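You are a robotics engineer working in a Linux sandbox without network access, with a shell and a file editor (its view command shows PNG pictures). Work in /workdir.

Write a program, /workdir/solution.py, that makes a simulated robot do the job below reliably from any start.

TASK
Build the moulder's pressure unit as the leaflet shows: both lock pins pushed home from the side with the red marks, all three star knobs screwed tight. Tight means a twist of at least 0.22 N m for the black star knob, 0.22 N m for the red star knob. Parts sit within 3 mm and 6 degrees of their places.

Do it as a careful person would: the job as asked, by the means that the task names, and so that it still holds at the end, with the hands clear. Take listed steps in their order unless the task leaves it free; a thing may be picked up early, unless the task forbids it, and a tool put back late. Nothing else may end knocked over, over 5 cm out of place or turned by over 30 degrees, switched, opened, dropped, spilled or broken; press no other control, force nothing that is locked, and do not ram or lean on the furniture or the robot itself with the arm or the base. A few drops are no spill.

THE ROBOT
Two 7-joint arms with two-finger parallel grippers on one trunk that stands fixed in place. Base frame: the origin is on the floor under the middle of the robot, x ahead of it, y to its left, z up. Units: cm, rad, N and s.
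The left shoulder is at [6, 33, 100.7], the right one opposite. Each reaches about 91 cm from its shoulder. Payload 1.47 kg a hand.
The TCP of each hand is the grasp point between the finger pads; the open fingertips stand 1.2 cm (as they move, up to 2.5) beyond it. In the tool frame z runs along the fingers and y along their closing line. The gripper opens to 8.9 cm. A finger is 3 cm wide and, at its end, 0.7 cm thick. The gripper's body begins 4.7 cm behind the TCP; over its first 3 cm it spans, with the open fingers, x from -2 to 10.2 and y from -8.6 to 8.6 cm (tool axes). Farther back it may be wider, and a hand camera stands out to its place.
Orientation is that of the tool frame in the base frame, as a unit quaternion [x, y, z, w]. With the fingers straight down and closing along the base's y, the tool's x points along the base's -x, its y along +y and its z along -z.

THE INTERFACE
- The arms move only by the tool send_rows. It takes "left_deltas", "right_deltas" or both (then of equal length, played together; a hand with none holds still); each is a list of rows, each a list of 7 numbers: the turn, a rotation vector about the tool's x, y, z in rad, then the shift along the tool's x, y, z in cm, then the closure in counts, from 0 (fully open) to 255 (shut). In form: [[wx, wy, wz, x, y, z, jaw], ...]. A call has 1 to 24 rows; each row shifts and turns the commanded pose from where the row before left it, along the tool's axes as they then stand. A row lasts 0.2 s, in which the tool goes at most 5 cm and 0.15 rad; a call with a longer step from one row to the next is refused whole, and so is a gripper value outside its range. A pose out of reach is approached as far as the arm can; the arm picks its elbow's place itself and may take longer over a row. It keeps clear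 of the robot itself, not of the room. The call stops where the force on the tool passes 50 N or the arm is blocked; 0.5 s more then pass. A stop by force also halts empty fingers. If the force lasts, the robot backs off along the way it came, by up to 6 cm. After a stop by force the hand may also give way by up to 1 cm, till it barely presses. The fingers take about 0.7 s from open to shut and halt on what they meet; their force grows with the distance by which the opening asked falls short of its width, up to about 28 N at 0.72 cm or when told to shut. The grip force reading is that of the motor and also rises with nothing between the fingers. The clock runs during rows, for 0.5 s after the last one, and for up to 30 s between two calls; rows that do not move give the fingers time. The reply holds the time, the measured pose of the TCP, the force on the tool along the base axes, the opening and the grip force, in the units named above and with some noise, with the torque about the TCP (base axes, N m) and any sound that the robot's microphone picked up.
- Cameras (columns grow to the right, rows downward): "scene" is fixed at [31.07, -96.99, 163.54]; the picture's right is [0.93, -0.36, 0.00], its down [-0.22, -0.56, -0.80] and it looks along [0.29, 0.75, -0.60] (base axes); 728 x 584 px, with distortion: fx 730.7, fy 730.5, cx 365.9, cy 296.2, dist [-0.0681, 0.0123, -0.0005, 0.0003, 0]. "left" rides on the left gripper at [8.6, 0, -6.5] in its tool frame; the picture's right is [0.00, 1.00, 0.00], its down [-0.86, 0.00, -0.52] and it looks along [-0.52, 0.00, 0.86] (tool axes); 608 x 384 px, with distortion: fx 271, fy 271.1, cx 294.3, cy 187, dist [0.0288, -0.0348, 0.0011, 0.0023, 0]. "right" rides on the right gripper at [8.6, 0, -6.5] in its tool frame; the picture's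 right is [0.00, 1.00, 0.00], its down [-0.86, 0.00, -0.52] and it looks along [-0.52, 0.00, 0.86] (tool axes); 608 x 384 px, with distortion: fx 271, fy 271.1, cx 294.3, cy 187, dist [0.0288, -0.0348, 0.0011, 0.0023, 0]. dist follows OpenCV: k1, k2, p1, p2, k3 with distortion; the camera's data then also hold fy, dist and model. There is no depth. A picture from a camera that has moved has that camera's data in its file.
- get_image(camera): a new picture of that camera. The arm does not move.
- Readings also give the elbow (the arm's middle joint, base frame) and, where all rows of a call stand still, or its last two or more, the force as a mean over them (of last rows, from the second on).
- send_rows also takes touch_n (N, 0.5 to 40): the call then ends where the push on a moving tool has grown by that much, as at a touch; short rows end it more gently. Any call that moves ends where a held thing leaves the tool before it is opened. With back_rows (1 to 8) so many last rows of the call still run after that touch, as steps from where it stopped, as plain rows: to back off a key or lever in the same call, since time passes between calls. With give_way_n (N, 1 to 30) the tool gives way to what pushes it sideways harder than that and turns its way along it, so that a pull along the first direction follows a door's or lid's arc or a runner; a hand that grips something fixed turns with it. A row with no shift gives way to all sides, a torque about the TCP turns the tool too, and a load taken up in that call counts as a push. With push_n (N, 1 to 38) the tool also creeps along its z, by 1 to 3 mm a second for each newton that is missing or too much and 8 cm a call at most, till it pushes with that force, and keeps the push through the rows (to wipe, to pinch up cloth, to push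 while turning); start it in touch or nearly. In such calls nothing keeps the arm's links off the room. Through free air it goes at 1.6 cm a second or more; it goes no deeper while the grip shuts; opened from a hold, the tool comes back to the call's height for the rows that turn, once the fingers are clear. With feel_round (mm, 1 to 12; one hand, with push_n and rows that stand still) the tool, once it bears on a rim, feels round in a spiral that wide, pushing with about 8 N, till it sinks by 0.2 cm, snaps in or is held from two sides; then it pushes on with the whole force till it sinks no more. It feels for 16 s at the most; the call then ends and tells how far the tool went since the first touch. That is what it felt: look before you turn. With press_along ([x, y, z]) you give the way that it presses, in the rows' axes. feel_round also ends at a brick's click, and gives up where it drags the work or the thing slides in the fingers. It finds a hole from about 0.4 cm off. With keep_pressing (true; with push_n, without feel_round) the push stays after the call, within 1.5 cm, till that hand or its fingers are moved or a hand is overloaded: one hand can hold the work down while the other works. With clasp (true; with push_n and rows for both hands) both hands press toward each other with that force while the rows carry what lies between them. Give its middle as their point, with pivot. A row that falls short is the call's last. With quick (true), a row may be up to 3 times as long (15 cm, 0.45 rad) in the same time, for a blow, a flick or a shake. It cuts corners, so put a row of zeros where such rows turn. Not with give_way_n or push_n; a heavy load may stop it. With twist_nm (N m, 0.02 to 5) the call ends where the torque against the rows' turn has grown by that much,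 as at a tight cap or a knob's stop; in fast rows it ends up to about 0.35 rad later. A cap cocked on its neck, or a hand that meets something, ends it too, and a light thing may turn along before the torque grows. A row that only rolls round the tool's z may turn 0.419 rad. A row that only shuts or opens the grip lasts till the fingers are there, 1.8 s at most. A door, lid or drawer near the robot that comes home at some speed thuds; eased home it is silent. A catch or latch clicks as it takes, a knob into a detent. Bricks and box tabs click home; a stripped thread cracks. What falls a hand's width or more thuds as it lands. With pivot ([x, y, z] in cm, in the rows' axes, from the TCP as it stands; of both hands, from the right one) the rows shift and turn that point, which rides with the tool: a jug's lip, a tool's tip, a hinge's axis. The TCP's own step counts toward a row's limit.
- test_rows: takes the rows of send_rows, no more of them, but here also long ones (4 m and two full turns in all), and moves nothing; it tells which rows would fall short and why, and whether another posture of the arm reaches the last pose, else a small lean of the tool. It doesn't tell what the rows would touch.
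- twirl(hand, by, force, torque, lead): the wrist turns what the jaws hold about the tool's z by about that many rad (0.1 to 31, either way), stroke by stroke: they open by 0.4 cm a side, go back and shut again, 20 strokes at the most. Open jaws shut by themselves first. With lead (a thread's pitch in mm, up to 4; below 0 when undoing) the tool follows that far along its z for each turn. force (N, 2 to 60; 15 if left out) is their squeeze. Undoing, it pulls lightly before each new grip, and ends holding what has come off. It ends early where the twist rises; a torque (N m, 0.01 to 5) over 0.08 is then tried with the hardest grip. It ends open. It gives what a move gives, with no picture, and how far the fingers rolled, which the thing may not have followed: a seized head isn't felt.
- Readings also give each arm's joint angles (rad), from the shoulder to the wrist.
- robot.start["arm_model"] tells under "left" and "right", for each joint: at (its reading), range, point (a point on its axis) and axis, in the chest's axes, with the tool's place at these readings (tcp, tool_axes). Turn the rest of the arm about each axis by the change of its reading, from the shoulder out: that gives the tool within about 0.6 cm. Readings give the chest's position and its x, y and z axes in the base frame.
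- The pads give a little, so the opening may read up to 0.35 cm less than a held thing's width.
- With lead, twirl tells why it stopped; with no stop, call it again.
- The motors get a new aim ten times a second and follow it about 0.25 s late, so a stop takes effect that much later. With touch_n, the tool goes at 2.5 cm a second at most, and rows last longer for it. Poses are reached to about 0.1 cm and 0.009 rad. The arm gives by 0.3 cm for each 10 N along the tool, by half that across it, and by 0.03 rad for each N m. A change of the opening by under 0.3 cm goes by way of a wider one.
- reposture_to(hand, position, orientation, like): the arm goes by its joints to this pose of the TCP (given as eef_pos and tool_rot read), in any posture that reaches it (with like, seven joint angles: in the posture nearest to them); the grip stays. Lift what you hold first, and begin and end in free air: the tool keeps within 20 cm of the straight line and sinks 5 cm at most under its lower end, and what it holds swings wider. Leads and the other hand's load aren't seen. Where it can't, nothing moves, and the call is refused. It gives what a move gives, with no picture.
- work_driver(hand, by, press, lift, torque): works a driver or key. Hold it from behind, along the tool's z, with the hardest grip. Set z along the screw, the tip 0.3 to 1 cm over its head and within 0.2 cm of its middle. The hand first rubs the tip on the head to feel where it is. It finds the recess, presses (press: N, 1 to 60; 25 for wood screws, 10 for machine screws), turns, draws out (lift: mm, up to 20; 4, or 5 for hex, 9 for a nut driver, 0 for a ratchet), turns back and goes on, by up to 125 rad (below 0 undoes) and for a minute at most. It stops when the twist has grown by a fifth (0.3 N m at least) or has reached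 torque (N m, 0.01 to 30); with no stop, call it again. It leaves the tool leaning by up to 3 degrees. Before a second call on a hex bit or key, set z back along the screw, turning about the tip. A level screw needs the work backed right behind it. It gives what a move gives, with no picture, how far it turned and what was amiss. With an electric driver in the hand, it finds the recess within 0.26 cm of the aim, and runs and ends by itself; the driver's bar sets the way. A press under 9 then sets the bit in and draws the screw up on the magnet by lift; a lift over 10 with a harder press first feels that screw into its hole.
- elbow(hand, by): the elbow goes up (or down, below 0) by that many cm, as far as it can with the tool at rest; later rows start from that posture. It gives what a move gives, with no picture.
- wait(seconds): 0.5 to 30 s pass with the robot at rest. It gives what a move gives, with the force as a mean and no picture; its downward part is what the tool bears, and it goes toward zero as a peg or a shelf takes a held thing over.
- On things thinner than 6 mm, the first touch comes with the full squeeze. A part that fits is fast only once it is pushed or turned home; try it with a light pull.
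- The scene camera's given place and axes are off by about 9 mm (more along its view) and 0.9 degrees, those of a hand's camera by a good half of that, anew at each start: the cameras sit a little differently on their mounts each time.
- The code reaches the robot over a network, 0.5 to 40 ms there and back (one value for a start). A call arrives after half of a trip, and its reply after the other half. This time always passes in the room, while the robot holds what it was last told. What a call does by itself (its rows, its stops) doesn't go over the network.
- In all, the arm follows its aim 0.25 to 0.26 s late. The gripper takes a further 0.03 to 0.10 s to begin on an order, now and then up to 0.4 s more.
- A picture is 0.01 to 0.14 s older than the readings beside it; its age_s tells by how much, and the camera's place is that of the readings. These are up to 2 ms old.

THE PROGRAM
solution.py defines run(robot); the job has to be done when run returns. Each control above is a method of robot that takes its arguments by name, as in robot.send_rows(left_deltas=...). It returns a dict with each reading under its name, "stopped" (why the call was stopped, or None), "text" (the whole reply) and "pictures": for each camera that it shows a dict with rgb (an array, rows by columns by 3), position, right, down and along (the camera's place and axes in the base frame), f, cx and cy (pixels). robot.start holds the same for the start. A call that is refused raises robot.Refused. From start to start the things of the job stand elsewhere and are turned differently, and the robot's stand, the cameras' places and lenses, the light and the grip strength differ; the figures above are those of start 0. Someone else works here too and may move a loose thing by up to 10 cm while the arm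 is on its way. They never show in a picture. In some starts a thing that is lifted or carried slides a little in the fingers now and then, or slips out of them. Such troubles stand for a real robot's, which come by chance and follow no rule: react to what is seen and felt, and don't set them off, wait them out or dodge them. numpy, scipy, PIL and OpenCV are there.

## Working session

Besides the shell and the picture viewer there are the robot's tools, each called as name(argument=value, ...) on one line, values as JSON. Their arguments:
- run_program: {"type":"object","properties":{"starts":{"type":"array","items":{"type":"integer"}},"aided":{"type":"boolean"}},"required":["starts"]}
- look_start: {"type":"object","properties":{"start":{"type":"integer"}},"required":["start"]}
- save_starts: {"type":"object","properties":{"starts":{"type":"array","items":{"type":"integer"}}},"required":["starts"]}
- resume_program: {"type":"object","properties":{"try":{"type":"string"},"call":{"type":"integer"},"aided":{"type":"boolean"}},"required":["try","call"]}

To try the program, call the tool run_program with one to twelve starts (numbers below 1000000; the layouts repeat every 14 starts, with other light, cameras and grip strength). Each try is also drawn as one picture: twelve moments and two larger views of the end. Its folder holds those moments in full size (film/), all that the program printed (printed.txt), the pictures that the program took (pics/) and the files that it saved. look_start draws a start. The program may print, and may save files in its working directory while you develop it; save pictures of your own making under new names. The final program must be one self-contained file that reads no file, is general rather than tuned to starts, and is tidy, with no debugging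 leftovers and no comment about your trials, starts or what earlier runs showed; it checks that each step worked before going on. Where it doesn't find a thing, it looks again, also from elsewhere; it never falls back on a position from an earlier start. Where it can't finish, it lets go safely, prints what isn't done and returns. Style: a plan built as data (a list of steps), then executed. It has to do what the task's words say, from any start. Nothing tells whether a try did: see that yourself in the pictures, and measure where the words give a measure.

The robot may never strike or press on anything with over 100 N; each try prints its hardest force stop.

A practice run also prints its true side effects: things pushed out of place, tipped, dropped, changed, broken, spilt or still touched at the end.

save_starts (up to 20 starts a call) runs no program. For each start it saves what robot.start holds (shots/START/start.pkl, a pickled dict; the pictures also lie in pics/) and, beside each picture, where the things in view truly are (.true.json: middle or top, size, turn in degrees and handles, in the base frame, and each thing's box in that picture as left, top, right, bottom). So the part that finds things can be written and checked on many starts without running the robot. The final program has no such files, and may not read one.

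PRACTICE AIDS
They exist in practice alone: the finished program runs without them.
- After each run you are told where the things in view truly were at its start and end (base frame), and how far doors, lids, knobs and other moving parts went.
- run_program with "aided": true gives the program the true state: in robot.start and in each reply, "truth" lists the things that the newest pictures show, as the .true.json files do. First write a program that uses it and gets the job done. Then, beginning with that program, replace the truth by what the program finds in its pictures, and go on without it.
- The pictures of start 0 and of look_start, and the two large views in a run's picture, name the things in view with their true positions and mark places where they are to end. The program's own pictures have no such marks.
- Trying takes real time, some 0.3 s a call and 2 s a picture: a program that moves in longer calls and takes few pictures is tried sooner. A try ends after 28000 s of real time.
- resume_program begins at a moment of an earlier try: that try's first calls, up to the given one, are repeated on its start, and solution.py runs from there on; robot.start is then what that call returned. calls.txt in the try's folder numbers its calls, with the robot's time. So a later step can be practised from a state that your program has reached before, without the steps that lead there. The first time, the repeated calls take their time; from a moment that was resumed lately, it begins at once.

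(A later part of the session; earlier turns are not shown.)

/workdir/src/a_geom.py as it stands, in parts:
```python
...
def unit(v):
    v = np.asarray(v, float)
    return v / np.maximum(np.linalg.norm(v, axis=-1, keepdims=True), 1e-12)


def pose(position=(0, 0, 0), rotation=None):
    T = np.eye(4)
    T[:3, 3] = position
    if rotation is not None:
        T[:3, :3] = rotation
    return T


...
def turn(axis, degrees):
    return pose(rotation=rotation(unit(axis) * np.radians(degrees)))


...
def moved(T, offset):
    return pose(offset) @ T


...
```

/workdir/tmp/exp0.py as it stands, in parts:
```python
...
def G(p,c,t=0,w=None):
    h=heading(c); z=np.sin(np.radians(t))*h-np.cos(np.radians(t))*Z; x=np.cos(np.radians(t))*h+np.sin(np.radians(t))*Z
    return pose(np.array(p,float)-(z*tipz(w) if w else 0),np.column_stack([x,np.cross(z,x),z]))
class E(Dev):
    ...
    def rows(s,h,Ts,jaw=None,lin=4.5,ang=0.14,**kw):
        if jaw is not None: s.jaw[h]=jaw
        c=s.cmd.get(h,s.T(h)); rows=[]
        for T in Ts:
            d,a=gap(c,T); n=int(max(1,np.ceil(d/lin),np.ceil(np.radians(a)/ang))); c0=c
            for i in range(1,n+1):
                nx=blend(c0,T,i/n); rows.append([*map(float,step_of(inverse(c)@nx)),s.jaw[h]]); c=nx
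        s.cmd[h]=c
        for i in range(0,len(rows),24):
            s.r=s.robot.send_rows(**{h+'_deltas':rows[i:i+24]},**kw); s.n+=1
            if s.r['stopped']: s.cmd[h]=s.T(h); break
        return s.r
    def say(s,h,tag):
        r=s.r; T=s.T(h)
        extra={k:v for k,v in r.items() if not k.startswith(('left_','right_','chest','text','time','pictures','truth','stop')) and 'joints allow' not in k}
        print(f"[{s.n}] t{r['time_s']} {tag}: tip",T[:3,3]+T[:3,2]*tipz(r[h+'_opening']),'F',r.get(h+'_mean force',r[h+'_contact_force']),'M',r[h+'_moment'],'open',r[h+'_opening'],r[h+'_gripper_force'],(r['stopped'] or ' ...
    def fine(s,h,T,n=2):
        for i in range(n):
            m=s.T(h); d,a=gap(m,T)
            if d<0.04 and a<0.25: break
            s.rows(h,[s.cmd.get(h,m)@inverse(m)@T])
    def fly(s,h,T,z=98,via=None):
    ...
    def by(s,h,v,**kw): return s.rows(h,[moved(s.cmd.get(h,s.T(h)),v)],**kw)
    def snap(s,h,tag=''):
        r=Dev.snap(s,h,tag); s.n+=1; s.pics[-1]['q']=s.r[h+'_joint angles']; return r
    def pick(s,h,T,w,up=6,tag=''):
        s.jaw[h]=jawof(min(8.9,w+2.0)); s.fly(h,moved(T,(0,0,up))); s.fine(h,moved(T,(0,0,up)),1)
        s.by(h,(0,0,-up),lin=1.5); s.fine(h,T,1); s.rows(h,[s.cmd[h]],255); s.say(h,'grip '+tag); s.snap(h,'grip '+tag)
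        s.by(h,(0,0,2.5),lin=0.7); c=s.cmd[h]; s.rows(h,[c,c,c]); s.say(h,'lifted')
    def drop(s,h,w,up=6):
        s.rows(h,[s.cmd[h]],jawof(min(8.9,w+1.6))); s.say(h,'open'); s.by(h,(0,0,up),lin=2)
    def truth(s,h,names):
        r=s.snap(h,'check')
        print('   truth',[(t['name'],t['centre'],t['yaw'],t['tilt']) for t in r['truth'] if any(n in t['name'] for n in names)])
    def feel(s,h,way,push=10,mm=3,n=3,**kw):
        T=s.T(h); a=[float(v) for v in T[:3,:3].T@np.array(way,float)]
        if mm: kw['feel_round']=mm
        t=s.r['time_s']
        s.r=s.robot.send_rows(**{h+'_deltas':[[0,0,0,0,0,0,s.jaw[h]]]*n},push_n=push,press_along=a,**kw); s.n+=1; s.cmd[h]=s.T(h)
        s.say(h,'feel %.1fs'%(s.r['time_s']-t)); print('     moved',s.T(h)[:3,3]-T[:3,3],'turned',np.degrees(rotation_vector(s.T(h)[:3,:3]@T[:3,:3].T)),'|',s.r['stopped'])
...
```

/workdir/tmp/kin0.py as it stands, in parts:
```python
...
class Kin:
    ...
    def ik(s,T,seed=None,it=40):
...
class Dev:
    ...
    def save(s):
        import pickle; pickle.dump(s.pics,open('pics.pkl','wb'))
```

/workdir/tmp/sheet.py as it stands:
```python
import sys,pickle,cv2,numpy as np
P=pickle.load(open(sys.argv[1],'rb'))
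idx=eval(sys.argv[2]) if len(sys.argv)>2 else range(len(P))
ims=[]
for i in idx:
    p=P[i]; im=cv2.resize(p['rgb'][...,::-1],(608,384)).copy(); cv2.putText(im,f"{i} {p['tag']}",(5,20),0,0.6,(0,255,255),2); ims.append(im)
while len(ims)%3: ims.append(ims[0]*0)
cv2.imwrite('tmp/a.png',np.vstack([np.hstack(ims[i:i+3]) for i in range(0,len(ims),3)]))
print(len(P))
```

resume_program(try="006_start1", call=89, aided=true)

```text
start 1: the program ran to its end; ended at 208 s after 33 calls; force stops 1, the hardest at 50 N; side effects: pu guide1 is still touched; picture: runs/007_start1/film.png
truly, at the start (base frame, cm): moulder bed middle [65.4, 4.5, 77.0], turned -90.0 degrees; side guide middle [76.9, 24.7, 76.1], turned 10.0 degrees; bridge upright middle [59.5, -14.5, 80.2], turned -90.0 degrees; lock pin middle [60.9, -27.0, 76.3], turned -90.0 degrees; nylon washer middle [80.5, -15.5, 75.9], turned -90.0 degrees; side guide middle [63.3, 51.4, 75.1], turned -119.0 degrees; bridge upright middle [59.5, -21.0, 80.2], turned -90.0 degrees; lock pin middle [60.9, -32.0, 76.3], turned -90.0 degrees; nylon washer middle [80.5, -22.0, 75.9], turned -90.0 degrees; pressure plate middle [63.5, 26.0, 79.2], turned -90.0 degrees; gap sleeve middle [83.4, -28.9, 76.1], turned -44.0 degrees; bridge bar middle [81.5, 4.5, 76.5], turned -90.0 degrees; black star knob middle [59.5, -40.3, 75.3], turned 138.0 degrees; black star knob middle [75.1, -28.9, 76.3], turned 120.0 degrees; red star knob middle [74.0, -15.7, 76.3], turned 90.0 degrees; blue parts board middle [69.5, 4.5, 75.2], turned -90.0 degrees
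truly, at the end (base frame, cm): moulder bed middle [65.5, 4.5, 77.0], turned -90.0 degrees; side guide middle [65.5, 10.5, 77.4], turned 90.0 degrees; bridge upright middle [65.6, 14.5, 81.5], turned -90.0 degrees; lock pin middle [65.2, -5.5, 77.6], turned -90.0 degrees; nylon washer middle [80.5, -15.5, 75.9], turned -90.0 degrees; side guide middle [65.8, -1.6, 79.0], turned -91.0 degrees; bridge upright middle [65.6, -5.5, 81.5], turned -90.0 degrees; lock pin middle [65.2, 14.4, 77.6], turned -90.0 degrees; nylon washer middle [80.5, -22.0, 75.9], turned -90.0 degrees; pressure plate middle [63.5, 26.0, 79.2], turned -90.0 degrees; gap sleeve middle [83.4, -28.9, 76.1], turned -44.0 degrees; bridge bar middle [81.5, 4.5, 76.5], turned -90.0 degrees; black star knob middle [59.5, -40.3, 75.3], turned 138.0 degrees; black star knob middle [75.1, -28.9, 76.3], turned 120.0 degrees; red star knob middle [74.0, -15.7, 76.3], turned 89.0 degrees; blue parts board middle [69.5, 4.5, 75.2], turned -90.0 degrees
[7] t153.7 grip guide: tip [76.38 27.74 76.34] F [0.1, 0.23, 1.04] M [0.04, 0.0, 0.01] open 1.6 22.0  
[10] t156.2 lifted: tip [76.46 27.8  78.69] F [-0.2, -0.13, -0.58] M [0.01, 0.02, -0.02] open 1.6 21.8  
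[13] t162.3 above guide: tip [62.51 10.53 79.67] F [-0.3, -0.7, -0.6] M [0.0, 0.04, -0.01] open 1.6 21.6  
[15] t163.9 down, left 1.31: tip [62.5  10.43 78.98] F [-0.6, 0.9, -1.1] M [0.01, 0.06, 0.01] open 1.6 22.2 stopped in row 5 (left hand): the force on the tool changed by as much as was asked; the c 
[16] t170.6 feel 6.7s: tip [62.4  10.54 77.66] F [-1.34, 0.35, 6.15] M [-0.03, 0.03, 0.01] open 1.6 22.2 stopped in row 3 (left hand): it sank and bears again, or is held from two sides; the comm {'the left tool went since the first touch': [-0.14, 0.09, 0.0]}
     moved [-0.12  0.15 -1.33] turned [-0.75 -0.62 -0.27] | stopped in row 3 (left hand): it sank and bears again, or is held from two sides; the commanded pose is now the measured one
     left -0.02
[17] t171.5 open: tip [62.39 10.55 77.68] F [0.08, 0.09, -0.09] M [0.02, 0.01, 0.02] open 2.75 0.0  
   truth [('moulder bed', [65.5, 4.5, 77.0], -90.0, 0), ('side guide', [65.5, 10.5, 77.4], 90.0, 0), ('side guide', [63.3, 51.4, 75.1], -119.0, 0)]
[24] t180.8 grip guide: tip [60.62 53.05 75.34] F [-0.02, -0.05, 0.03] M [-0.01, 0.01, 0.04] open 1.62 22.5  
[27] t183.3 lifted: tip [60.59 53.07 77.84] F [0.16, 0.15, -0.48] M [0.0, 0.0, -0.02] open 1.62 21.7  
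[30] t189.7 above guide: tip [62.76 -1.34 79.79] F [0.1, -0.4, 0.1] M [-0.04, 0.01, 0.03] open 1.62 21.6  
[32] t191.4 down, left 1.48: tip [62.93 -1.44 79.15] F [0.7, -0.8, 0.5] M [-0.02, 0.03, 0.03] open 1.62 21.4 stopped in row 6 (left hand): the force on the tool changed by as much as was asked; the c 
[33] t208.5 feel 17.1s: tip [62.62 -1.55 79.14] F [-0.34, 0.01, 7.49] M [-0.04, 0.0, 0.02] open 1.62 21.9  {'the left tool went since the first touch': [-0.32, -0.09, 0.0]}
     moved [-0.33 -0.07 -0.03] turned [-0.41 -0.62 -0.88] | None
     left 1.45
real 106.1912534236908
```

```bash
cd /workdir; ls runs; cat runs/007*/printed.txt | cut -c1-300
```

```text
002_start0
003_start1
004_start1
005_start1
006_start1
007_start1
[7] t153.7 grip guide: tip [76.38 27.74 76.34] F [0.1, 0.23, 1.04] M [0.04, 0.0, 0.01] open 1.6 22.0  
[10] t156.2 lifted: tip [76.46 27.8  78.69] F [-0.2, -0.13, -0.58] M [0.01, 0.02, -0.02] open 1.6 21.8  
[13] t162.3 above guide: tip [62.51 10.53 79.67] F [-0.3, -0.7, -0.6] M [0.0, 0.04, -0.01] open 1.6 21.6  
[15] t163.9 down, left 1.31: tip [62.5  10.43 78.98] F [-0.6, 0.9, -1.1] M [0.01, 0.06, 0.01] open 1.6 22.2 stopped in row 5 (left hand): the force on the tool changed by as much as was asked; the c 
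[16] t170.6 feel 6.7s: tip [62.4  10.54 77.66] F [-1.34, 0.35, 6.15] M [-0.03, 0.03, 0.01] open 1.6 22.2 stopped in row 3 (left hand): it sank and bears again, or is held from two sides; the comm {'the left tool went since the first touch': [-0.14, 0.09, 0.0]}
     moved [-0.12  0.15 -1.33] turned [-0.75 -0.62 -0.27] | stopped in row 3 (left hand): it sank and bears again, or is held from two sides; the commanded pose is now the measured one
     left -0.02
[17] t171.5 open: tip [62.39 10.55 77.68] F [0.08, 0.09, -0.09] M [0.02, 0.01, 0.02] open 2.75 0.0  
   truth [('moulder bed', [65.5, 4.5, 77.0], -90.0, 0), ('side guide', [65.5, 10.5, 77.4], 90.0, 0), ('side guide', [63.3, 51.4, 75.1], -119.0, 0)]
[24] t180.8 grip guide: tip [60.62 53.05 75.34] F [-0.02, -0.05, 0.03] M [-0.01, 0.01, 0.04] open 1.62 22.5  
[27] t183.3 lifted: tip [60.59 53.07 77.84] F [0.16, 0.15, -0.48] M [0.0, 0.0, -0.02] open 1.62 21.7  
[30] t189.7 above guide: tip [62.76 -1.34 79.79] F [0.1, -0.4, 0.1] M [-0.04, 0.01, 0.03] open 1.62 21.6  
[32] t191.4 down, left 1.48: tip [62.93 -1.44 79.15] F [0.7, -0.8, 0.5] M [-0.02, 0.03, 0.03] open 1.62 21.4 stopped in row 6 (left hand): the force on the tool changed by as much as was asked; the c 
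[33] t208.5 feel 17.1s: tip [62.62 -1.55 79.14] F [-0.34, 0.01, 7.49] M [-0.04, 0.0, 0.02] open 1.62 21.9  {'the left tool went since the first touch': [-0.32, -0.09, 0.0]}
     moved [-0.33 -0.07 -0.03] turned [-0.41 -0.62 -0.88] | None
     left 1.45
real 106.1912534236908
```

```bash
cd /workdir; ls runs; tail -36 runs/007_start1/calls.txt | cut -c1-200; python3 tmp/sheet.py runs/007_start1/pics.pkl
```

```text
002_start0
003_start1
004_start1
005_start1
006_start1
007_start1
87 137.0 s send_rows
88 138.2 s send_rows
89 138.2 s get_image
90 142.2 s send_rows
91 148.3 s send_rows
92 149.8 s send_rows
93 150.6 s send_rows
94 151.9 s send_rows
95 152.6 s send_rows
96 153.7 s send_rows
97 153.8 s get_image
98 155.1 s send_rows
99 156.2 s send_rows
100 160.8 s send_rows
101 161.6 s send_rows
102 162.3 s send_rows
103 162.3 s get_image
104 163.9 s send_rows
105 170.6 s send_rows
106 171.5 s send_rows
107 172.8 s send_rows
108 172.9 s get_image
109 176.9 s send_rows
110 177.6 s send_rows
111 178.9 s send_rows
112 179.7 s send_rows
113 180.8 s send_rows
114 180.8 s get_image
115 182.1 s send_rows
116 183.3 s send_rows
117 188.2 s send_rows
118 188.9 s send_rows
119 189.7 s send_rows
120 189.7 s get_image
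121 191.4 s send_rows
122 208.5 s send_rows
5
```

View /workdir/tmp/a.png

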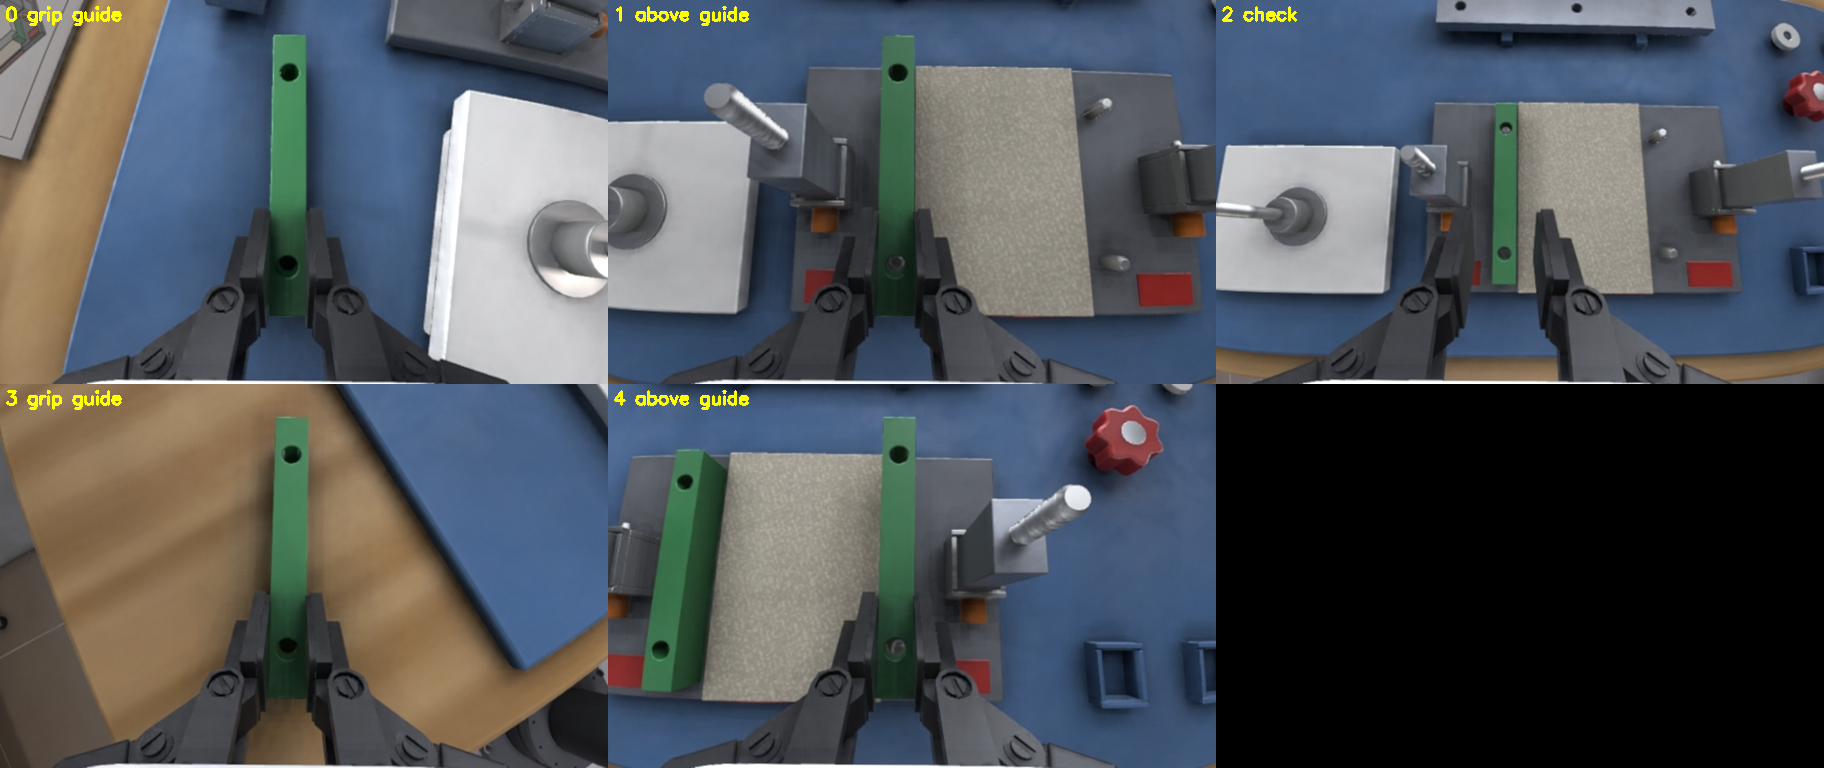

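View /workdir/runs/007_start1/film.png

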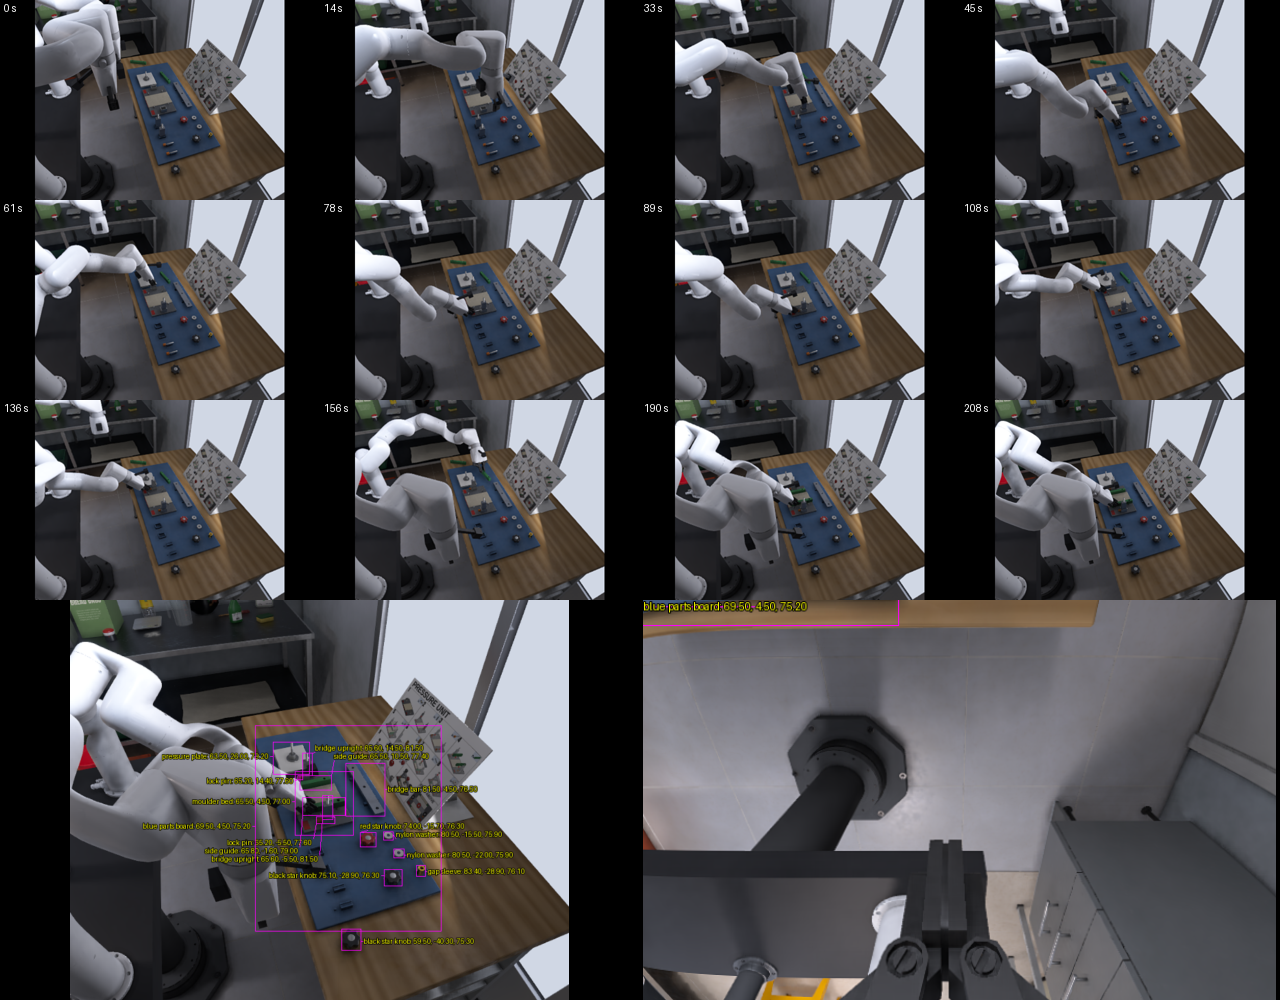

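```bash
cd /workdir
python3 - <<'EOF'
s=open('/workdir/tmp/exp0.py').read()
s=s.replace("            if s.r['stopped']: s.cmd[h]=s.T(h); break","            if s.r['stopped'] and 'as was asked' not in s.r['stopped']: s.say(h,'STOP'); print(s.r['stopped'])\n            if s.r['stopped']: s.cmd[h]=s.T(h); break")
s+='''    def where(s,h,name,near,tag):
        r=s.snap(h,tag); c=[t for t in r['truth'] if name in t['name']]
        t=min(c,key=lambda t:np.linalg.norm(np.array(t['centre'][:2])-near[:2])); print('   ',tag,t['centre'],t['yaw'],t['tilt']); return np.array(t['centre'])
    def put(s,h,T,depth,name,xy,push=8,ok=0.3,go=True):
        if go: s.fly(h,moved(T,(0,0,depth+0.5)),s.safe)
        s.fine(h,moved(T,(0,0,depth+0.5)))
        for k in range(3):
            c=s.where(h,name,np.array(xy),'above '+name); e=np.r_[np.array(xy)-c[:2],0]
            if np.abs(e).max()>0.06:
                T=moved(T,e+np.r_[(s.T(h)-T)[:2,3],0]); s.fine(h,moved(T,(0,0,depth+0.5)))
            s.by(h,(0,0,-depth-0.8),lin=0.25,touch_n=4); left=s.T(h)[2,3]-T[2,3]; s.say(h,'down, left %.2f'%left)
            if left>ok:
                s.feel(h,-Z,push); left=s.T(h)[2,3]-T[2,3]; print('     left %.2f'%left)
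            if left<=ok: return
            s.by(h,(0,0,depth+0.5-left),lin=0.5); s.fine(h,moved(T,(0,0,depth+0.5)))
        raise SystemExit
'''
open('/workdir/tmp/exp0.py','w').write(s)
EOF
cat > solution.py <<'EOF'
exec(open('/workdir/tmp/exp0.py').read())
def run(robot):
    d=E(robot); t0=time.time()
    try: go(d)
    except SystemExit: pass
    d.save(); print('real',time.time()-t0)
def go(d):
    R,L='right','left'; d.safe=96; B=np.array([65.55,4.5,75])
    print(d.r.get('stops so far'))
    d.put(L,G([62.36,-1.42,75+1.32+1.35],0,40,1.6),1.5,'guide',(65.52,-1.45),go=False)
    d.drop(L,1.2,7); d.truth(L,['guide','bed'])
    d.pick(L,G([63.52+0.3,26.03,77.5],0,20,2.35),2.35,7,'plate'); d.safe=100
    d.put(L,G(B+[0.3,0.0,2.86+2.5],0,20,2.35),0.7,'plate',(65.53,4.5),ok=0.6)
    d.drop(L,2.35,9); c=d.where(L,'plate',B,'plate placed')
    d.fly(L,G([44,40,100],0),100)
    d.pick(R,G([83.39+0.3,-28.88,76.1],0,30,1.8),1.8,5,'sleeve'); d.safe=96
    d.put(R,G([c[0]+0.3,c[1],75+2.86+3.55+1.1],0,30,1.8),4.9,'sleeve',c[:2],ok=0.8)
    d.drop(R,1.8,9); d.truth(R,['plate','sleeve','bed'])
    d.fly(R,G([44,-36,100],0),100)
    def bar(p):
        T=G([0,0,0],-90,10,3.38); return pose(p)@turn(Y,-22)@moved(T,(0,0,-0.1))
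    d.pick(L,bar([81.49,4.5,76.5]),2.7,3,'bar')
    d.by(L,(-6,0,11)); d.snap(L,'bar up'); d.truth(L,['bar'])
    T=bar(B+[0,0,9.12+0.5]); d.by(L,T[:3,3]+[0,0,4.5]-d.cmd[L][:3,3])
    d.put(L,T,2.8,'bar',(65.55,4.5),ok=0.5,go=False)
    d.truth(L,['bar','plate','upright'])
    d.drop(L,3.4,7); d.truth(L,['bar','plate','sleeve','bed'])
    d.fly(L,G([44,40,100],0),100)
    for wy,sy in((-15.5,-5.5),(-22,14.5)):
        d.pick(R,G([80.5+0.3,wy,76.0],0,25,2.6),2.2,4,'washer')
        d.put(R,G([65.55+0.3,sy,75+10.12+0.3+0.45],0,25,2.6),1.25,'washer',(65.55,sy),ok=0.3)
        d.drop(R,2.6,6); d.truth(R,['washer','bar'])
    d.pick(R,G([75.1,-28.9,76.0],30,0,4.1),4.1,5,'knob')
    T=G([65.55,-5.5,75+11.8+1.0+0.4],30,0,4.1); d.fly(R,T,96); d.fine(R,T); c=d.where(R,'black',np.array([65.5,-5.5]),'above stud')
    T=moved(d.T(R),[65.55-c[0],-5.5-c[1],0]); d.fine(R,T); d.say(R,'above')
    d.by(R,(0,0,-2),lin=0.15,touch_n=4); d.say(R,'down'); d.where(R,'black',np.array([65.5,-5.5]),'on stud')
EOF
```

```text
(no output)
```

resume_program(try="007_start1", call=120, aided=true)

```text
start 1: the program ran to its end; ended at 262 s after 44 calls; force stops 0; side effects: none; picture: runs/008_start1/film.png
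truly, at the start (base frame, cm): moulder bed middle [65.4, 4.5, 77.0], turned -90.0 degrees; side guide middle [76.9, 24.7, 76.1], turned 10.0 degrees; bridge upright middle [59.5, -14.5, 80.2], turned -90.0 degrees; lock pin middle [60.9, -27.0, 76.3], turned -90.0 degrees; nylon washer middle [80.5, -15.5, 75.9], turned -90.0 degrees; side guide middle [63.3, 51.4, 75.1], turned -119.0 degrees; bridge upright middle [59.5, -21.0, 80.2], turned -90.0 degrees; lock pin middle [60.9, -32.0, 76.3], turned -90.0 degrees; nylon washer middle [80.5, -22.0, 75.9], turned -90.0 degrees; pressure plate middle [63.5, 26.0, 79.2], turned -90.0 degrees; gap sleeve middle [83.4, -28.9, 76.1], turned -44.0 degrees; bridge bar middle [81.5, 4.5, 76.5], turned -90.0 degrees; black star knob middle [59.5, -40.3, 75.3], turned 138.0 degrees; black star knob middle [75.1, -28.9, 76.3], turned 120.0 degrees; red star knob middle [74.0, -15.7, 76.3], turned 90.0 degrees; blue parts board middle [69.5, 4.5, 75.2], turned -90.0 degrees
truly, at the end (base frame, cm): moulder bed middle [65.5, 4.5, 77.0], turned -90.0 degrees; side guide middle [65.6, 10.6, 77.4], turned 90.0 degrees; bridge upright middle [65.6, 14.5, 81.5], turned -90.0 degrees; lock pin middle [65.2, -5.5, 77.6], turned -90.0 degrees; nylon washer middle [80.5, -15.5, 75.9], turned -90.0 degrees; side guide middle [65.6, -1.5, 77.4], turned -90.0 degrees; bridge upright middle [65.6, -5.5, 81.5], turned -90.0 degrees; lock pin middle [65.2, 14.4, 77.6], turned -90.0 degrees; nylon washer middle [80.5, -22.0, 75.9], turned -90.0 degrees; pressure plate middle [65.6, 4.5, 82.1], turned -90.0 degrees; gap sleeve middle [65.6, 4.5, 82.6], turned -44.0 degrees; bridge bar middle [81.5, 4.5, 76.5], turned -90.0 degrees;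 black star knob middle [59.5, -40.3, 75.3], turned 138.0 degrees; black star knob middle [75.1, -28.9, 76.3], turned 120.0 degrees; red star knob middle [74.0, -15.7, 76.3], turned 89.0 degrees; blue parts board middle [69.5, 4.5, 75.2], turned -90.0 degrees
1, the hardest at 50 N
    above guide [65.5, -1.5, 79.7] -90.0 1
[4] t205.4 down, left -0.20: tip [62.52 -1.51 77.46] F [-1.0, -0.8, 0.6] M [0.03, 0.04, 0.01] open 1.58 21.6  
[5] t206.3 open: tip [62.51 -1.56 77.46] F [-0.14, -0.45, 1.64] M [0.01, -0.01, 0.0] open 2.8 0.0  
   truth [('moulder bed', [65.5, 4.5, 77.0], -90.0, 0), ('side guide', [65.6, 10.6, 77.4], 90.0, 0), ('side guide', [65.6, -1.5, 77.4], -90.0, 0)]
[12] t214.9 grip plate: tip [63.75 25.98 77.57] F [0.1, -0.32, 0.53] M [-0.01, 0.0, 0.04] open 2.4 21.7  
[15] t217.4 lifted: tip [63.83 26.11 79.92] F [-0.09, -0.04, -3.4] M [0.0, 0.03, 0.0] open 2.4 22.3  
    above plate [65.7, 4.4, 83.2] -90.0 1
[22] t225.8 down, left 0.10: tip [65.76  4.5  80.46] F [0.3, 0.8, -1.7] M [-0.04, 0.01, 0.0] open 2.4 21.8 stopped in row 6 (left hand): the force on the tool changed by as much as was asked; the c 
[23] t226.7 open: tip [65.73  4.49 80.57] F [-0.02, 0.24, -0.46] M [0.02, 0.01, 0.0] open 3.9 0.0  
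    plate placed [65.5, 4.5, 82.1] -90.0 0
[31] t239.6 grip sleeve: tip [ 83.69 -28.86  76.1 ] F [0.23, -0.3, 0.04] M [0.0, -0.03, 0.01] open 1.76 21.9  
[34] t242.0 lifted: tip [ 83.63 -28.89  78.57] F [-0.14, 0.26, -0.4] M [0.01, 0.0, 0.0] open 1.76 22.0  
    above sleeve [65.5, 4.5, 87.9] -44.0 0
[39] t252.6 down, left 0.09: tip [65.84  4.57 82.6 ] F [0.0, -0.4, 0.5] M [0.0, 0.02, -0.04] open 1.76 21.8 stopped in row 23 (right hand): the force on the tool changed by as much as was asked; the 
[40] t253.9 open: tip [65.84  4.47 82.64] F [-0.22, 0.31, 0.13] M [0.01, 0.03, 0.01] open 3.36 0.0  
   truth [('moulder bed', [65.5, 4.5, 77.0], -90.0, 0), ('pressure plate', [65.6, 4.5, 82.1], -90.0, 0), ('gap sleeve', [65.6, 4.5, 82.6], -44.0, 0)]
[44] t262.1 SHORT: tip [72.64 11.92 96.31] F [0.3, -0.5, -0.5] M [0.05, -0.04, 0.03] open 4.73 0.1  {'left hand out of reach, approached as far as the arm can': 'row 11 (row 11: joint 1 at its end (1 is at the shoulder); short by 1.6 cm and 0.052 rad)'}
[3.065, -1.147, -1.798, 0.614, -1.052, 1.695, -0.709] (np.float64(20.141404396459663), np.float64(28.692550589627885))
real 90.05996036529541
```

```bash
cd /workdir; ls runs; cat runs/008*/printed.txt | cut -c1-260
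```

```text
002_start0
003_start1
004_start1
005_start1
006_start1
007_start1
008_start1
1, the hardest at 50 N
    above guide [65.5, -1.5, 79.7] -90.0 1
[4] t205.4 down, left -0.20: tip [62.52 -1.51 77.46] F [-1.0, -0.8, 0.6] M [0.03, 0.04, 0.01] open 1.58 21.6  
[5] t206.3 open: tip [62.51 -1.56 77.46] F [-0.14, -0.45, 1.64] M [0.01, -0.01, 0.0] open 2.8 0.0  
   truth [('moulder bed', [65.5, 4.5, 77.0], -90.0, 0), ('side guide', [65.6, 10.6, 77.4], 90.0, 0), ('side guide', [65.6, -1.5, 77.4], -90.0, 0)]
[12] t214.9 grip plate: tip [63.75 25.98 77.57] F [0.1, -0.32, 0.53] M [-0.01, 0.0, 0.04] open 2.4 21.7  
[15] t217.4 lifted: tip [63.83 26.11 79.92] F [-0.09, -0.04, -3.4] M [0.0, 0.03, 0.0] open 2.4 22.3  
    above plate [65.7, 4.4, 83.2] -90.0 1
[22] t225.8 down, left 0.10: tip [65.76  4.5  80.46] F [0.3, 0.8, -1.7] M [-0.04, 0.01, 0.0] open 2.4 21.8 stopped in row 6 (left hand): the force on the tool changed by as much as was asked; the c 
[23] t226.7 open: tip [65.73  4.49 80.57] F [-0.02, 0.24, -0.46] M [0.02, 0.01, 0.0] open 3.9 0.0  
    plate placed [65.5, 4.5, 82.1] -90.0 0
[31] t239.6 grip sleeve: tip [ 83.69 -28.86  76.1 ] F [0.23, -0.3, 0.04] M [0.0, -0.03, 0.01] open 1.76 21.9  
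[34] t242.0 lifted: tip [ 83.63 -28.89  78.57] F [-0.14, 0.26, -0.4] M [0.01, 0.0, 0.0] open 1.76 22.0  
    above sleeve [65.5, 4.5, 87.9] -44.0 0
[39] t252.6 down, left 0.09: tip [65.84  4.57 82.6 ] F [0.0, -0.4, 0.5] M [0.0, 0.02, -0.04] open 1.76 21.8 stopped in row 23 (right hand): the force on the tool changed by as much as was asked; the 
[40] t253.9 open: tip [65.84  4.47 82.64] F [-0.22, 0.31, 0.13] M [0.01, 0.03, 0.01] open 3.36 0.0  
   truth [('moulder bed', [65.5, 4.5, 77.0], -90.0, 0), ('pressure plate', [65.6, 4.5, 82.1], -90.0, 0), ('gap sleeve', [65.6, 4.5, 82.6], -44.0, 0)]
[44] t262.1 SHORT: tip [72.64 11.92 96.31] F [0.3, -0.5, -0.5] M [0.05, -0.04, 0.03] open 4.73 0.1  {'left hand out of reach, approached as far as the arm can': 'row 11 (row 11: joint 1 at its end (1 is at the shoulder); short by 1.6 cm and 0.052 rad)'}
[3.065, -1.147, -1.798, 0.614, -1.052, 1.695, -0.709] (np.float64(20.141404396459663), np.float64(28.692550589627885))
real 90.05996036529541
```

```bash
cd /workdir
cat >> tmp/exp0.py <<'EOF'
    def fly(s,h,T,z=98,via=None):
        c=s.cmd.get(h,s.T(h))
        def high(T):
            U=moved(T,(0,0,max(0,z-T[2,3])))
            for k in range(20):
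                if s.k[h].ik(U)[1][0]<0.1: break
                v=U[:3,3]-s.k[h].pt[0]; v[2]=0; U=moved(U,-unit(v))
            return U
        A,B=high(c),high(T)
        if c[2,3]<z-0.5: s.rows(h,[A])
        q=s.k[h].ik(B)[0][0]; t=s.r['time_s']; q0=np.array(s.r[h+'_joint angles']); t0=time.time()
        s.r=s.robot.reposture_to(hand=h,position=[float(v) for v in B[:3,3]],orientation=[float(v) for v in Rotation.from_matrix(B[:3,:3]).as_quat()],like=[float(v) for v in q]); s.n+=1
        print('   reposture %.1fs (real %.1f) dq %.2f'%(s.r['time_s']-t,time.time()-t0,np.abs(q-q0).max()),'asked',q,'got',s.r[h+'_joint angles'],'err %.2f %.2f'%gap(s.T(h),B),s.r['stopped'])
        s.cmd[h]=s.T(h); s.rows(h,[T]); print('   then',s.r[h+'_joint angles'],'err %.2f %.2f'%gap(s.T(h),T))
        if gap(s.T(h),T)[0]>0.5 or gap(s.T(h),T)[1]>2: s.say(h,'SHORT'); raise SystemExit
EOF
python3 - <<'EOF'
s=open('solution.py').read()
a=s.index("    print(d.r.get('stops so far'))"); b=s.index("    def bar(p)")
s=s[:a]+s[b:]
open('solution.py','w').write(s)
EOF
tail -3 runs/008_start1/calls.txt
```

```text
162 255.6 s get_image
163 259.0 s send_rows
164 262.1 s send_rows
```

resume_program(try="008_start1", call=164, aided=true)

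```text
start 1: the program ran to its end; ended at 359 s after 85 calls; force stops 0; side effects: pu knob1 is still touched; picture: runs/009_start1/film.png
truly, at the start (base frame, cm): moulder bed middle [65.4, 4.5, 77.0], turned -90.0 degrees; side guide middle [76.9, 24.7, 76.1], turned 10.0 degrees; bridge upright middle [59.5, -14.5, 80.2], turned -90.0 degrees; lock pin middle [60.9, -27.0, 76.3], turned -90.0 degrees; nylon washer middle [80.5, -15.5, 75.9], turned -90.0 degrees; side guide middle [63.3, 51.4, 75.1], turned -119.0 degrees; bridge upright middle [59.5, -21.0, 80.2], turned -90.0 degrees; lock pin middle [60.9, -32.0, 76.3], turned -90.0 degrees; nylon washer middle [80.5, -22.0, 75.9], turned -90.0 degrees; pressure plate middle [63.5, 26.0, 79.2], turned -90.0 degrees; gap sleeve middle [83.4, -28.9, 76.1], turned -44.0 degrees; bridge bar middle [81.5, 4.5, 76.5], turned -90.0 degrees; black star knob middle [59.5, -40.3, 75.3], turned 138.0 degrees; black star knob middle [75.1, -28.9, 76.3], turned 120.0 degrees; red star knob middle [74.0, -15.7, 76.3], turned 90.0 degrees; blue parts board middle [69.5, 4.5, 75.2], turned -90.0 degrees
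truly, at the end (base frame, cm): moulder bed middle [65.5, 4.5, 77.0], turned -90.0 degrees; side guide middle [65.6, 10.6, 77.4], turned 90.0 degrees; bridge upright middle [65.6, 14.5, 81.5], turned -90.0 degrees; lock pin middle [65.2, -5.5, 77.6], turned -90.0 degrees; nylon washer middle [65.5, -5.5, 85.0], turned -90.0 degrees; side guide middle [65.5, -1.5, 77.4], turned -90.0 degrees; bridge upright middle [65.6, -5.5, 81.5], turned -90.0 degrees; lock pin middle [65.2, 14.4, 77.6], turned -90.0 degrees; nylon washer middle [65.6, 14.5, 85.0], turned -88.0 degrees; pressure plate middle [65.6, 4.5, 82.1], turned -90.0 degrees; gap sleeve middle [65.6, 4.5, 82.6], turned -44.0 degrees; bridge bar middle [65.6, 4.5, 84.3], turned -90.0 degrees; black star knob middle [59.5, -40.3, 75.3], turned 138.0 degrees; black star knob middle [65.6, -5.6, 88.2], turned 121.0 degrees; red star knob middle [74.0, -15.7, 76.3], turned 89.0 degrees; blue parts board middle [69.5, 4.5, 75.2], turned -90.0 degrees
5.46 85.72] F [-0.9, -0.2, 0.3] M [-0.03, -0.01, -0.01] open 2.62 21.9  
[43] t312.5 open: tip [65.8  -5.46 85.83] F [0.02, 0.09, 0.24] M [0.01, 0.0, 0.01] open 4.19 0.1  
   truth [('nylon washer', [65.5, -5.5, 85.0], -90.0, 0), ('nylon washer', [80.5, -22.0, 75.9], -90.0, 0), ('bridge bar', [65.6, 4.5, 84.3], -90.0, 0)]
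   reposture 1.3s (real 1.5) dq 0.50 asked [ 0.18  0.67 -0.03  1.21 -0.07  0.83  0.2 ] got [0.206, 0.677, -0.063, 1.21, -0.044, 0.827, 0.187] err 0.12 0.13 None
   then [0.208, 0.845, -0.066, 1.379, -0.051, 0.49, 0.213] err 0.23 0.13
[52] t323.6 grip washer: tip [ 80.79 -21.98  76.03] F [0.15, -0.11, 0.14] M [0.01, -0.02, -0.02] open 2.6 22.1  
[55] t326.1 lifted: tip [ 80.7  -22.03  78.45] F [0.01, 0.13, -0.21] M [0.0, -0.02, 0.01] open 2.6 21.8  
   reposture 1.5s (real 2.6) dq 0.67 asked [ 0.8   0.85 -0.09  0.94 -0.26  1.04  0.85] got [0.819, 0.855, -0.12, 0.935, -0.234, 1.045, 0.841] err 0.08 0.21 None
   then [0.826, 0.881, -0.129, 1.061, -0.255, 0.894, 0.881] err 0.11 0.37
    above washer [65.6, 14.5, 87.5] -90.0 1
[62] t333.9 down, left -0.40: tip [65.78 14.34 85.47] F [-0.1, 0.5, 0.6] M [0.04, -0.03, 0.03] open 2.6 21.8  
[63] t334.8 open: tip [65.73 14.34 85.58] F [0.33, 0.27, -0.01] M [0.05, 0.03, 0.03] open 4.18 0.1  
   truth [('nylon washer', [65.5, -5.5, 85.0], -90.0, 0), ('nylon washer', [65.6, 14.5, 85.0], -88.0, 0), ('bridge bar', [65.6, 4.5, 84.3], -90.0, 0)]
   reposture 2.3s (real 2.2) dq 1.29 asked [ 0.06  0.92  0.    0.63 -0.    1.59 -0.46] got [0.042, 0.916, 0.047, 0.641, -0.037, 1.585, -0.456] err 0.09 0.13 None
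   then [0.037, 0.972, 0.047, 0.958, -0.042, 1.211, -0.447] err 0.37 0.17
[72] t346.9 grip knob: tip [ 75.12 -28.93  75.95] F [0.13, 0.08, -0.15] M [0.03, 0.0, 0.01] open 4.2 22.0  
[75] t350.2 lifted: tip [ 75.16 -29.01  78.46] F [0.04, 0.1, -0.31] M [-0.01, 0.02, -0.02] open 4.2 22.0  
   reposture 1.2s (real 2.9) dq 0.38 asked [ 0.43  0.7   0.    1.07 -0.    1.37 -0.09] got [0.428, 0.696, 0.009, 1.072, -0.009, 1.372, -0.084] err 0.07 0.23 None
   then [0.424, 0.719, 0.014, 1.192, -0.01, 1.229, -0.091] err 0.16 0.40
    above stud [65.5, -5.5, 88.6] 121.0 0
[83] t356.8 above: tip [65.53 -5.59 88.26] F [0.4, 0.0, -0.6] M [0.04, 0.03, -0.03] open 4.2 21.9  
[84] t358.9 down: tip [65.53 -5.63 87.75] F [0.2, -0.4, 1.0] M [-0.02, -0.01, -0.01] open 4.2 21.5 stopped in row 8 (right hand): the force on the tool changed by as much as was asked; the  
    on stud [65.6, -5.6, 88.2] 121.0 1
real 149.0943901538849
```

```bash
cd /workdir; cat runs/009*/printed.txt | cut -c1-260 | tail -n +1 | head -5
```

```text
   reposture 4.6s (real 3.1) dq 2.71 asked [ 0.35  0.95  0.01  0.73  0.03  1.04 -1.26] got [0.342, 0.949, 0.019, 0.731, 0.03, 1.044, -1.265] err 0.03 0.20 None
   then [0.333, 1.101, 0.035, 0.925, 0.019, 0.698, -1.274] err 0.16 0.22
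[6] t273.1 grip bar: tip [81.5   4.48 76.46] F [0.44, 0.12, 1.39] M [0.01, -0.02, -0.04] open 3.32 21.3  
[9] t275.6 lifted: tip [81.5   4.48 78.76] F [-0.04, -0.03, -2.04] M [0.0, 0.01, -0.03] open 3.32 21.8  
   truth [('bridge bar', [75.5, 4.4, 89.5], -90.0, 0)]
```

```bash
cd /workdir && cat runs/009*/printed.txt | cut -c1-220 | sed -n 6,26p; tail -2 runs/009_start1/calls.txt; python3 tmp/sheet.py runs/009_start1/pics.pkl 'range(0,15)'
```

```text
    above bar [65.5, 4.6, 87.8] -90.0 1
[19] t284.5 down, left -0.22: tip [65.59  4.51 84.3 ] F [0.6, -0.4, -1.6] M [0.0, -0.01, 0.01] open 3.32 22.2  
   truth [('bridge upright', [65.6, 14.5, 81.5], -90.0, 0), ('bridge upright', [65.6, -5.5, 81.5], -90.0, 0), ('pressure plate', [65.6, 4.5, 82.1], -90.0, 0), ('bridge bar', [65.6, 4.5, 84.3], -90.0, 0)]
[21] t285.5 open: tip [65.54  4.54 84.49] F [0.26, -0.02, -0.38] M [-0.01, -0.01, -0.03] open 5.0 0.0  
   truth [('moulder bed', [65.5, 4.5, 77.0], -90.0, 0), ('pressure plate', [65.6, 4.5, 82.1], -90.0, 0), ('gap sleeve', [65.6, 4.5, 82.6], -44.0, 0), ('bridge bar', [65.6, 4.5, 84.3], -90.0, 0)]
   reposture 2.6s (real 1.6) dq 0.97 asked [-0.18 -0.3   0.    2.25 -0.    1.19 -0.18] got [-0.169, -0.3, -0.009, 2.251, -0.003, 1.189, -0.18] err 0.07 0.26 None
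   then [-0.171, -0.3, -0.01, 2.253, -0.005, 1.189, -0.175] err 0.08 0.36
   reposture 2.8s (real 2.0) dq 1.75 asked [ 0.28  0.74 -0.04  1.09 -0.11  0.89  0.31] got [0.293, 0.745, -0.052, 1.089, -0.094, 0.89, 0.309] err 0.16 0.24 None
   then [0.298, 0.897, -0.068, 1.283, -0.113, 0.543, 0.347] err 0.11 0.26
[32] t299.9 grip washer: tip [ 80.88 -15.49  75.86] F [-0.12, 0.02, -0.13] M [0.02, -0.04, -0.01] open 2.62 21.6  
[35] t302.4 lifted: tip [ 80.76 -15.49  78.42] F [-0.07, 0.16, -0.01] M [-0.02, 0.01, -0.02] open 2.62 22.3  
   reposture 2.2s (real 2.3) dq 0.59 asked [ 0.56  0.36 -0.09  1.74 -0.27  0.67  0.67] got [0.574, 0.36, -0.103, 1.74, -0.264, 0.672, 0.663] err 0.08 0.23 None
   then [0.576, 0.436, -0.117, 1.812, -0.297, 0.522, 0.705] err 0.16 0.24
    above washer [65.6, -5.5, 87.8] -90.0 1
[42] t311.6 down, left -0.15: tip [65.85 -5.46 85.72] F [-0.9, -0.2, 0.3] M [-0.03, -0.01, -0.01] open 2.62 21.9  
[43] t312.5 open: tip [65.8  -5.46 85.83] F [0.02, 0.09, 0.24] M [0.01, 0.0, 0.01] open 4.19 0.1  
   truth [('nylon washer', [65.5, -5.5, 85.0], -90.0, 0), ('nylon washer', [80.5, -22.0, 75.9], -90.0, 0), ('bridge bar', [65.6, 4.5, 84.3], -90.0, 0)]
   reposture 1.3s (real 1.5) dq 0.50 asked [ 0.18  0.67 -0.03  1.21 -0.07  0.83  0.2 ] got [0.206, 0.677, -0.063, 1.21, -0.044, 0.827, 0.187] err 0.12 0.13 None
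   then [0.208, 0.845, -0.066, 1.379, -0.051, 0.49, 0.213] err 0.23 0.13
[52] t323.6 grip washer: tip [ 80.79 -21.98  76.03] F [0.15, -0.11, 0.14] M [0.01, -0.02, -0.02] open 2.6 22.1  
[55] t326.1 lifted: tip [ 80.7  -22.03  78.45] F [0.01, 0.13, -0.21] M [0.0, -0.02, 0.01] open 2.6 21.8  
248 358.9 s send_rows
249 358.9 s get_image
15
```

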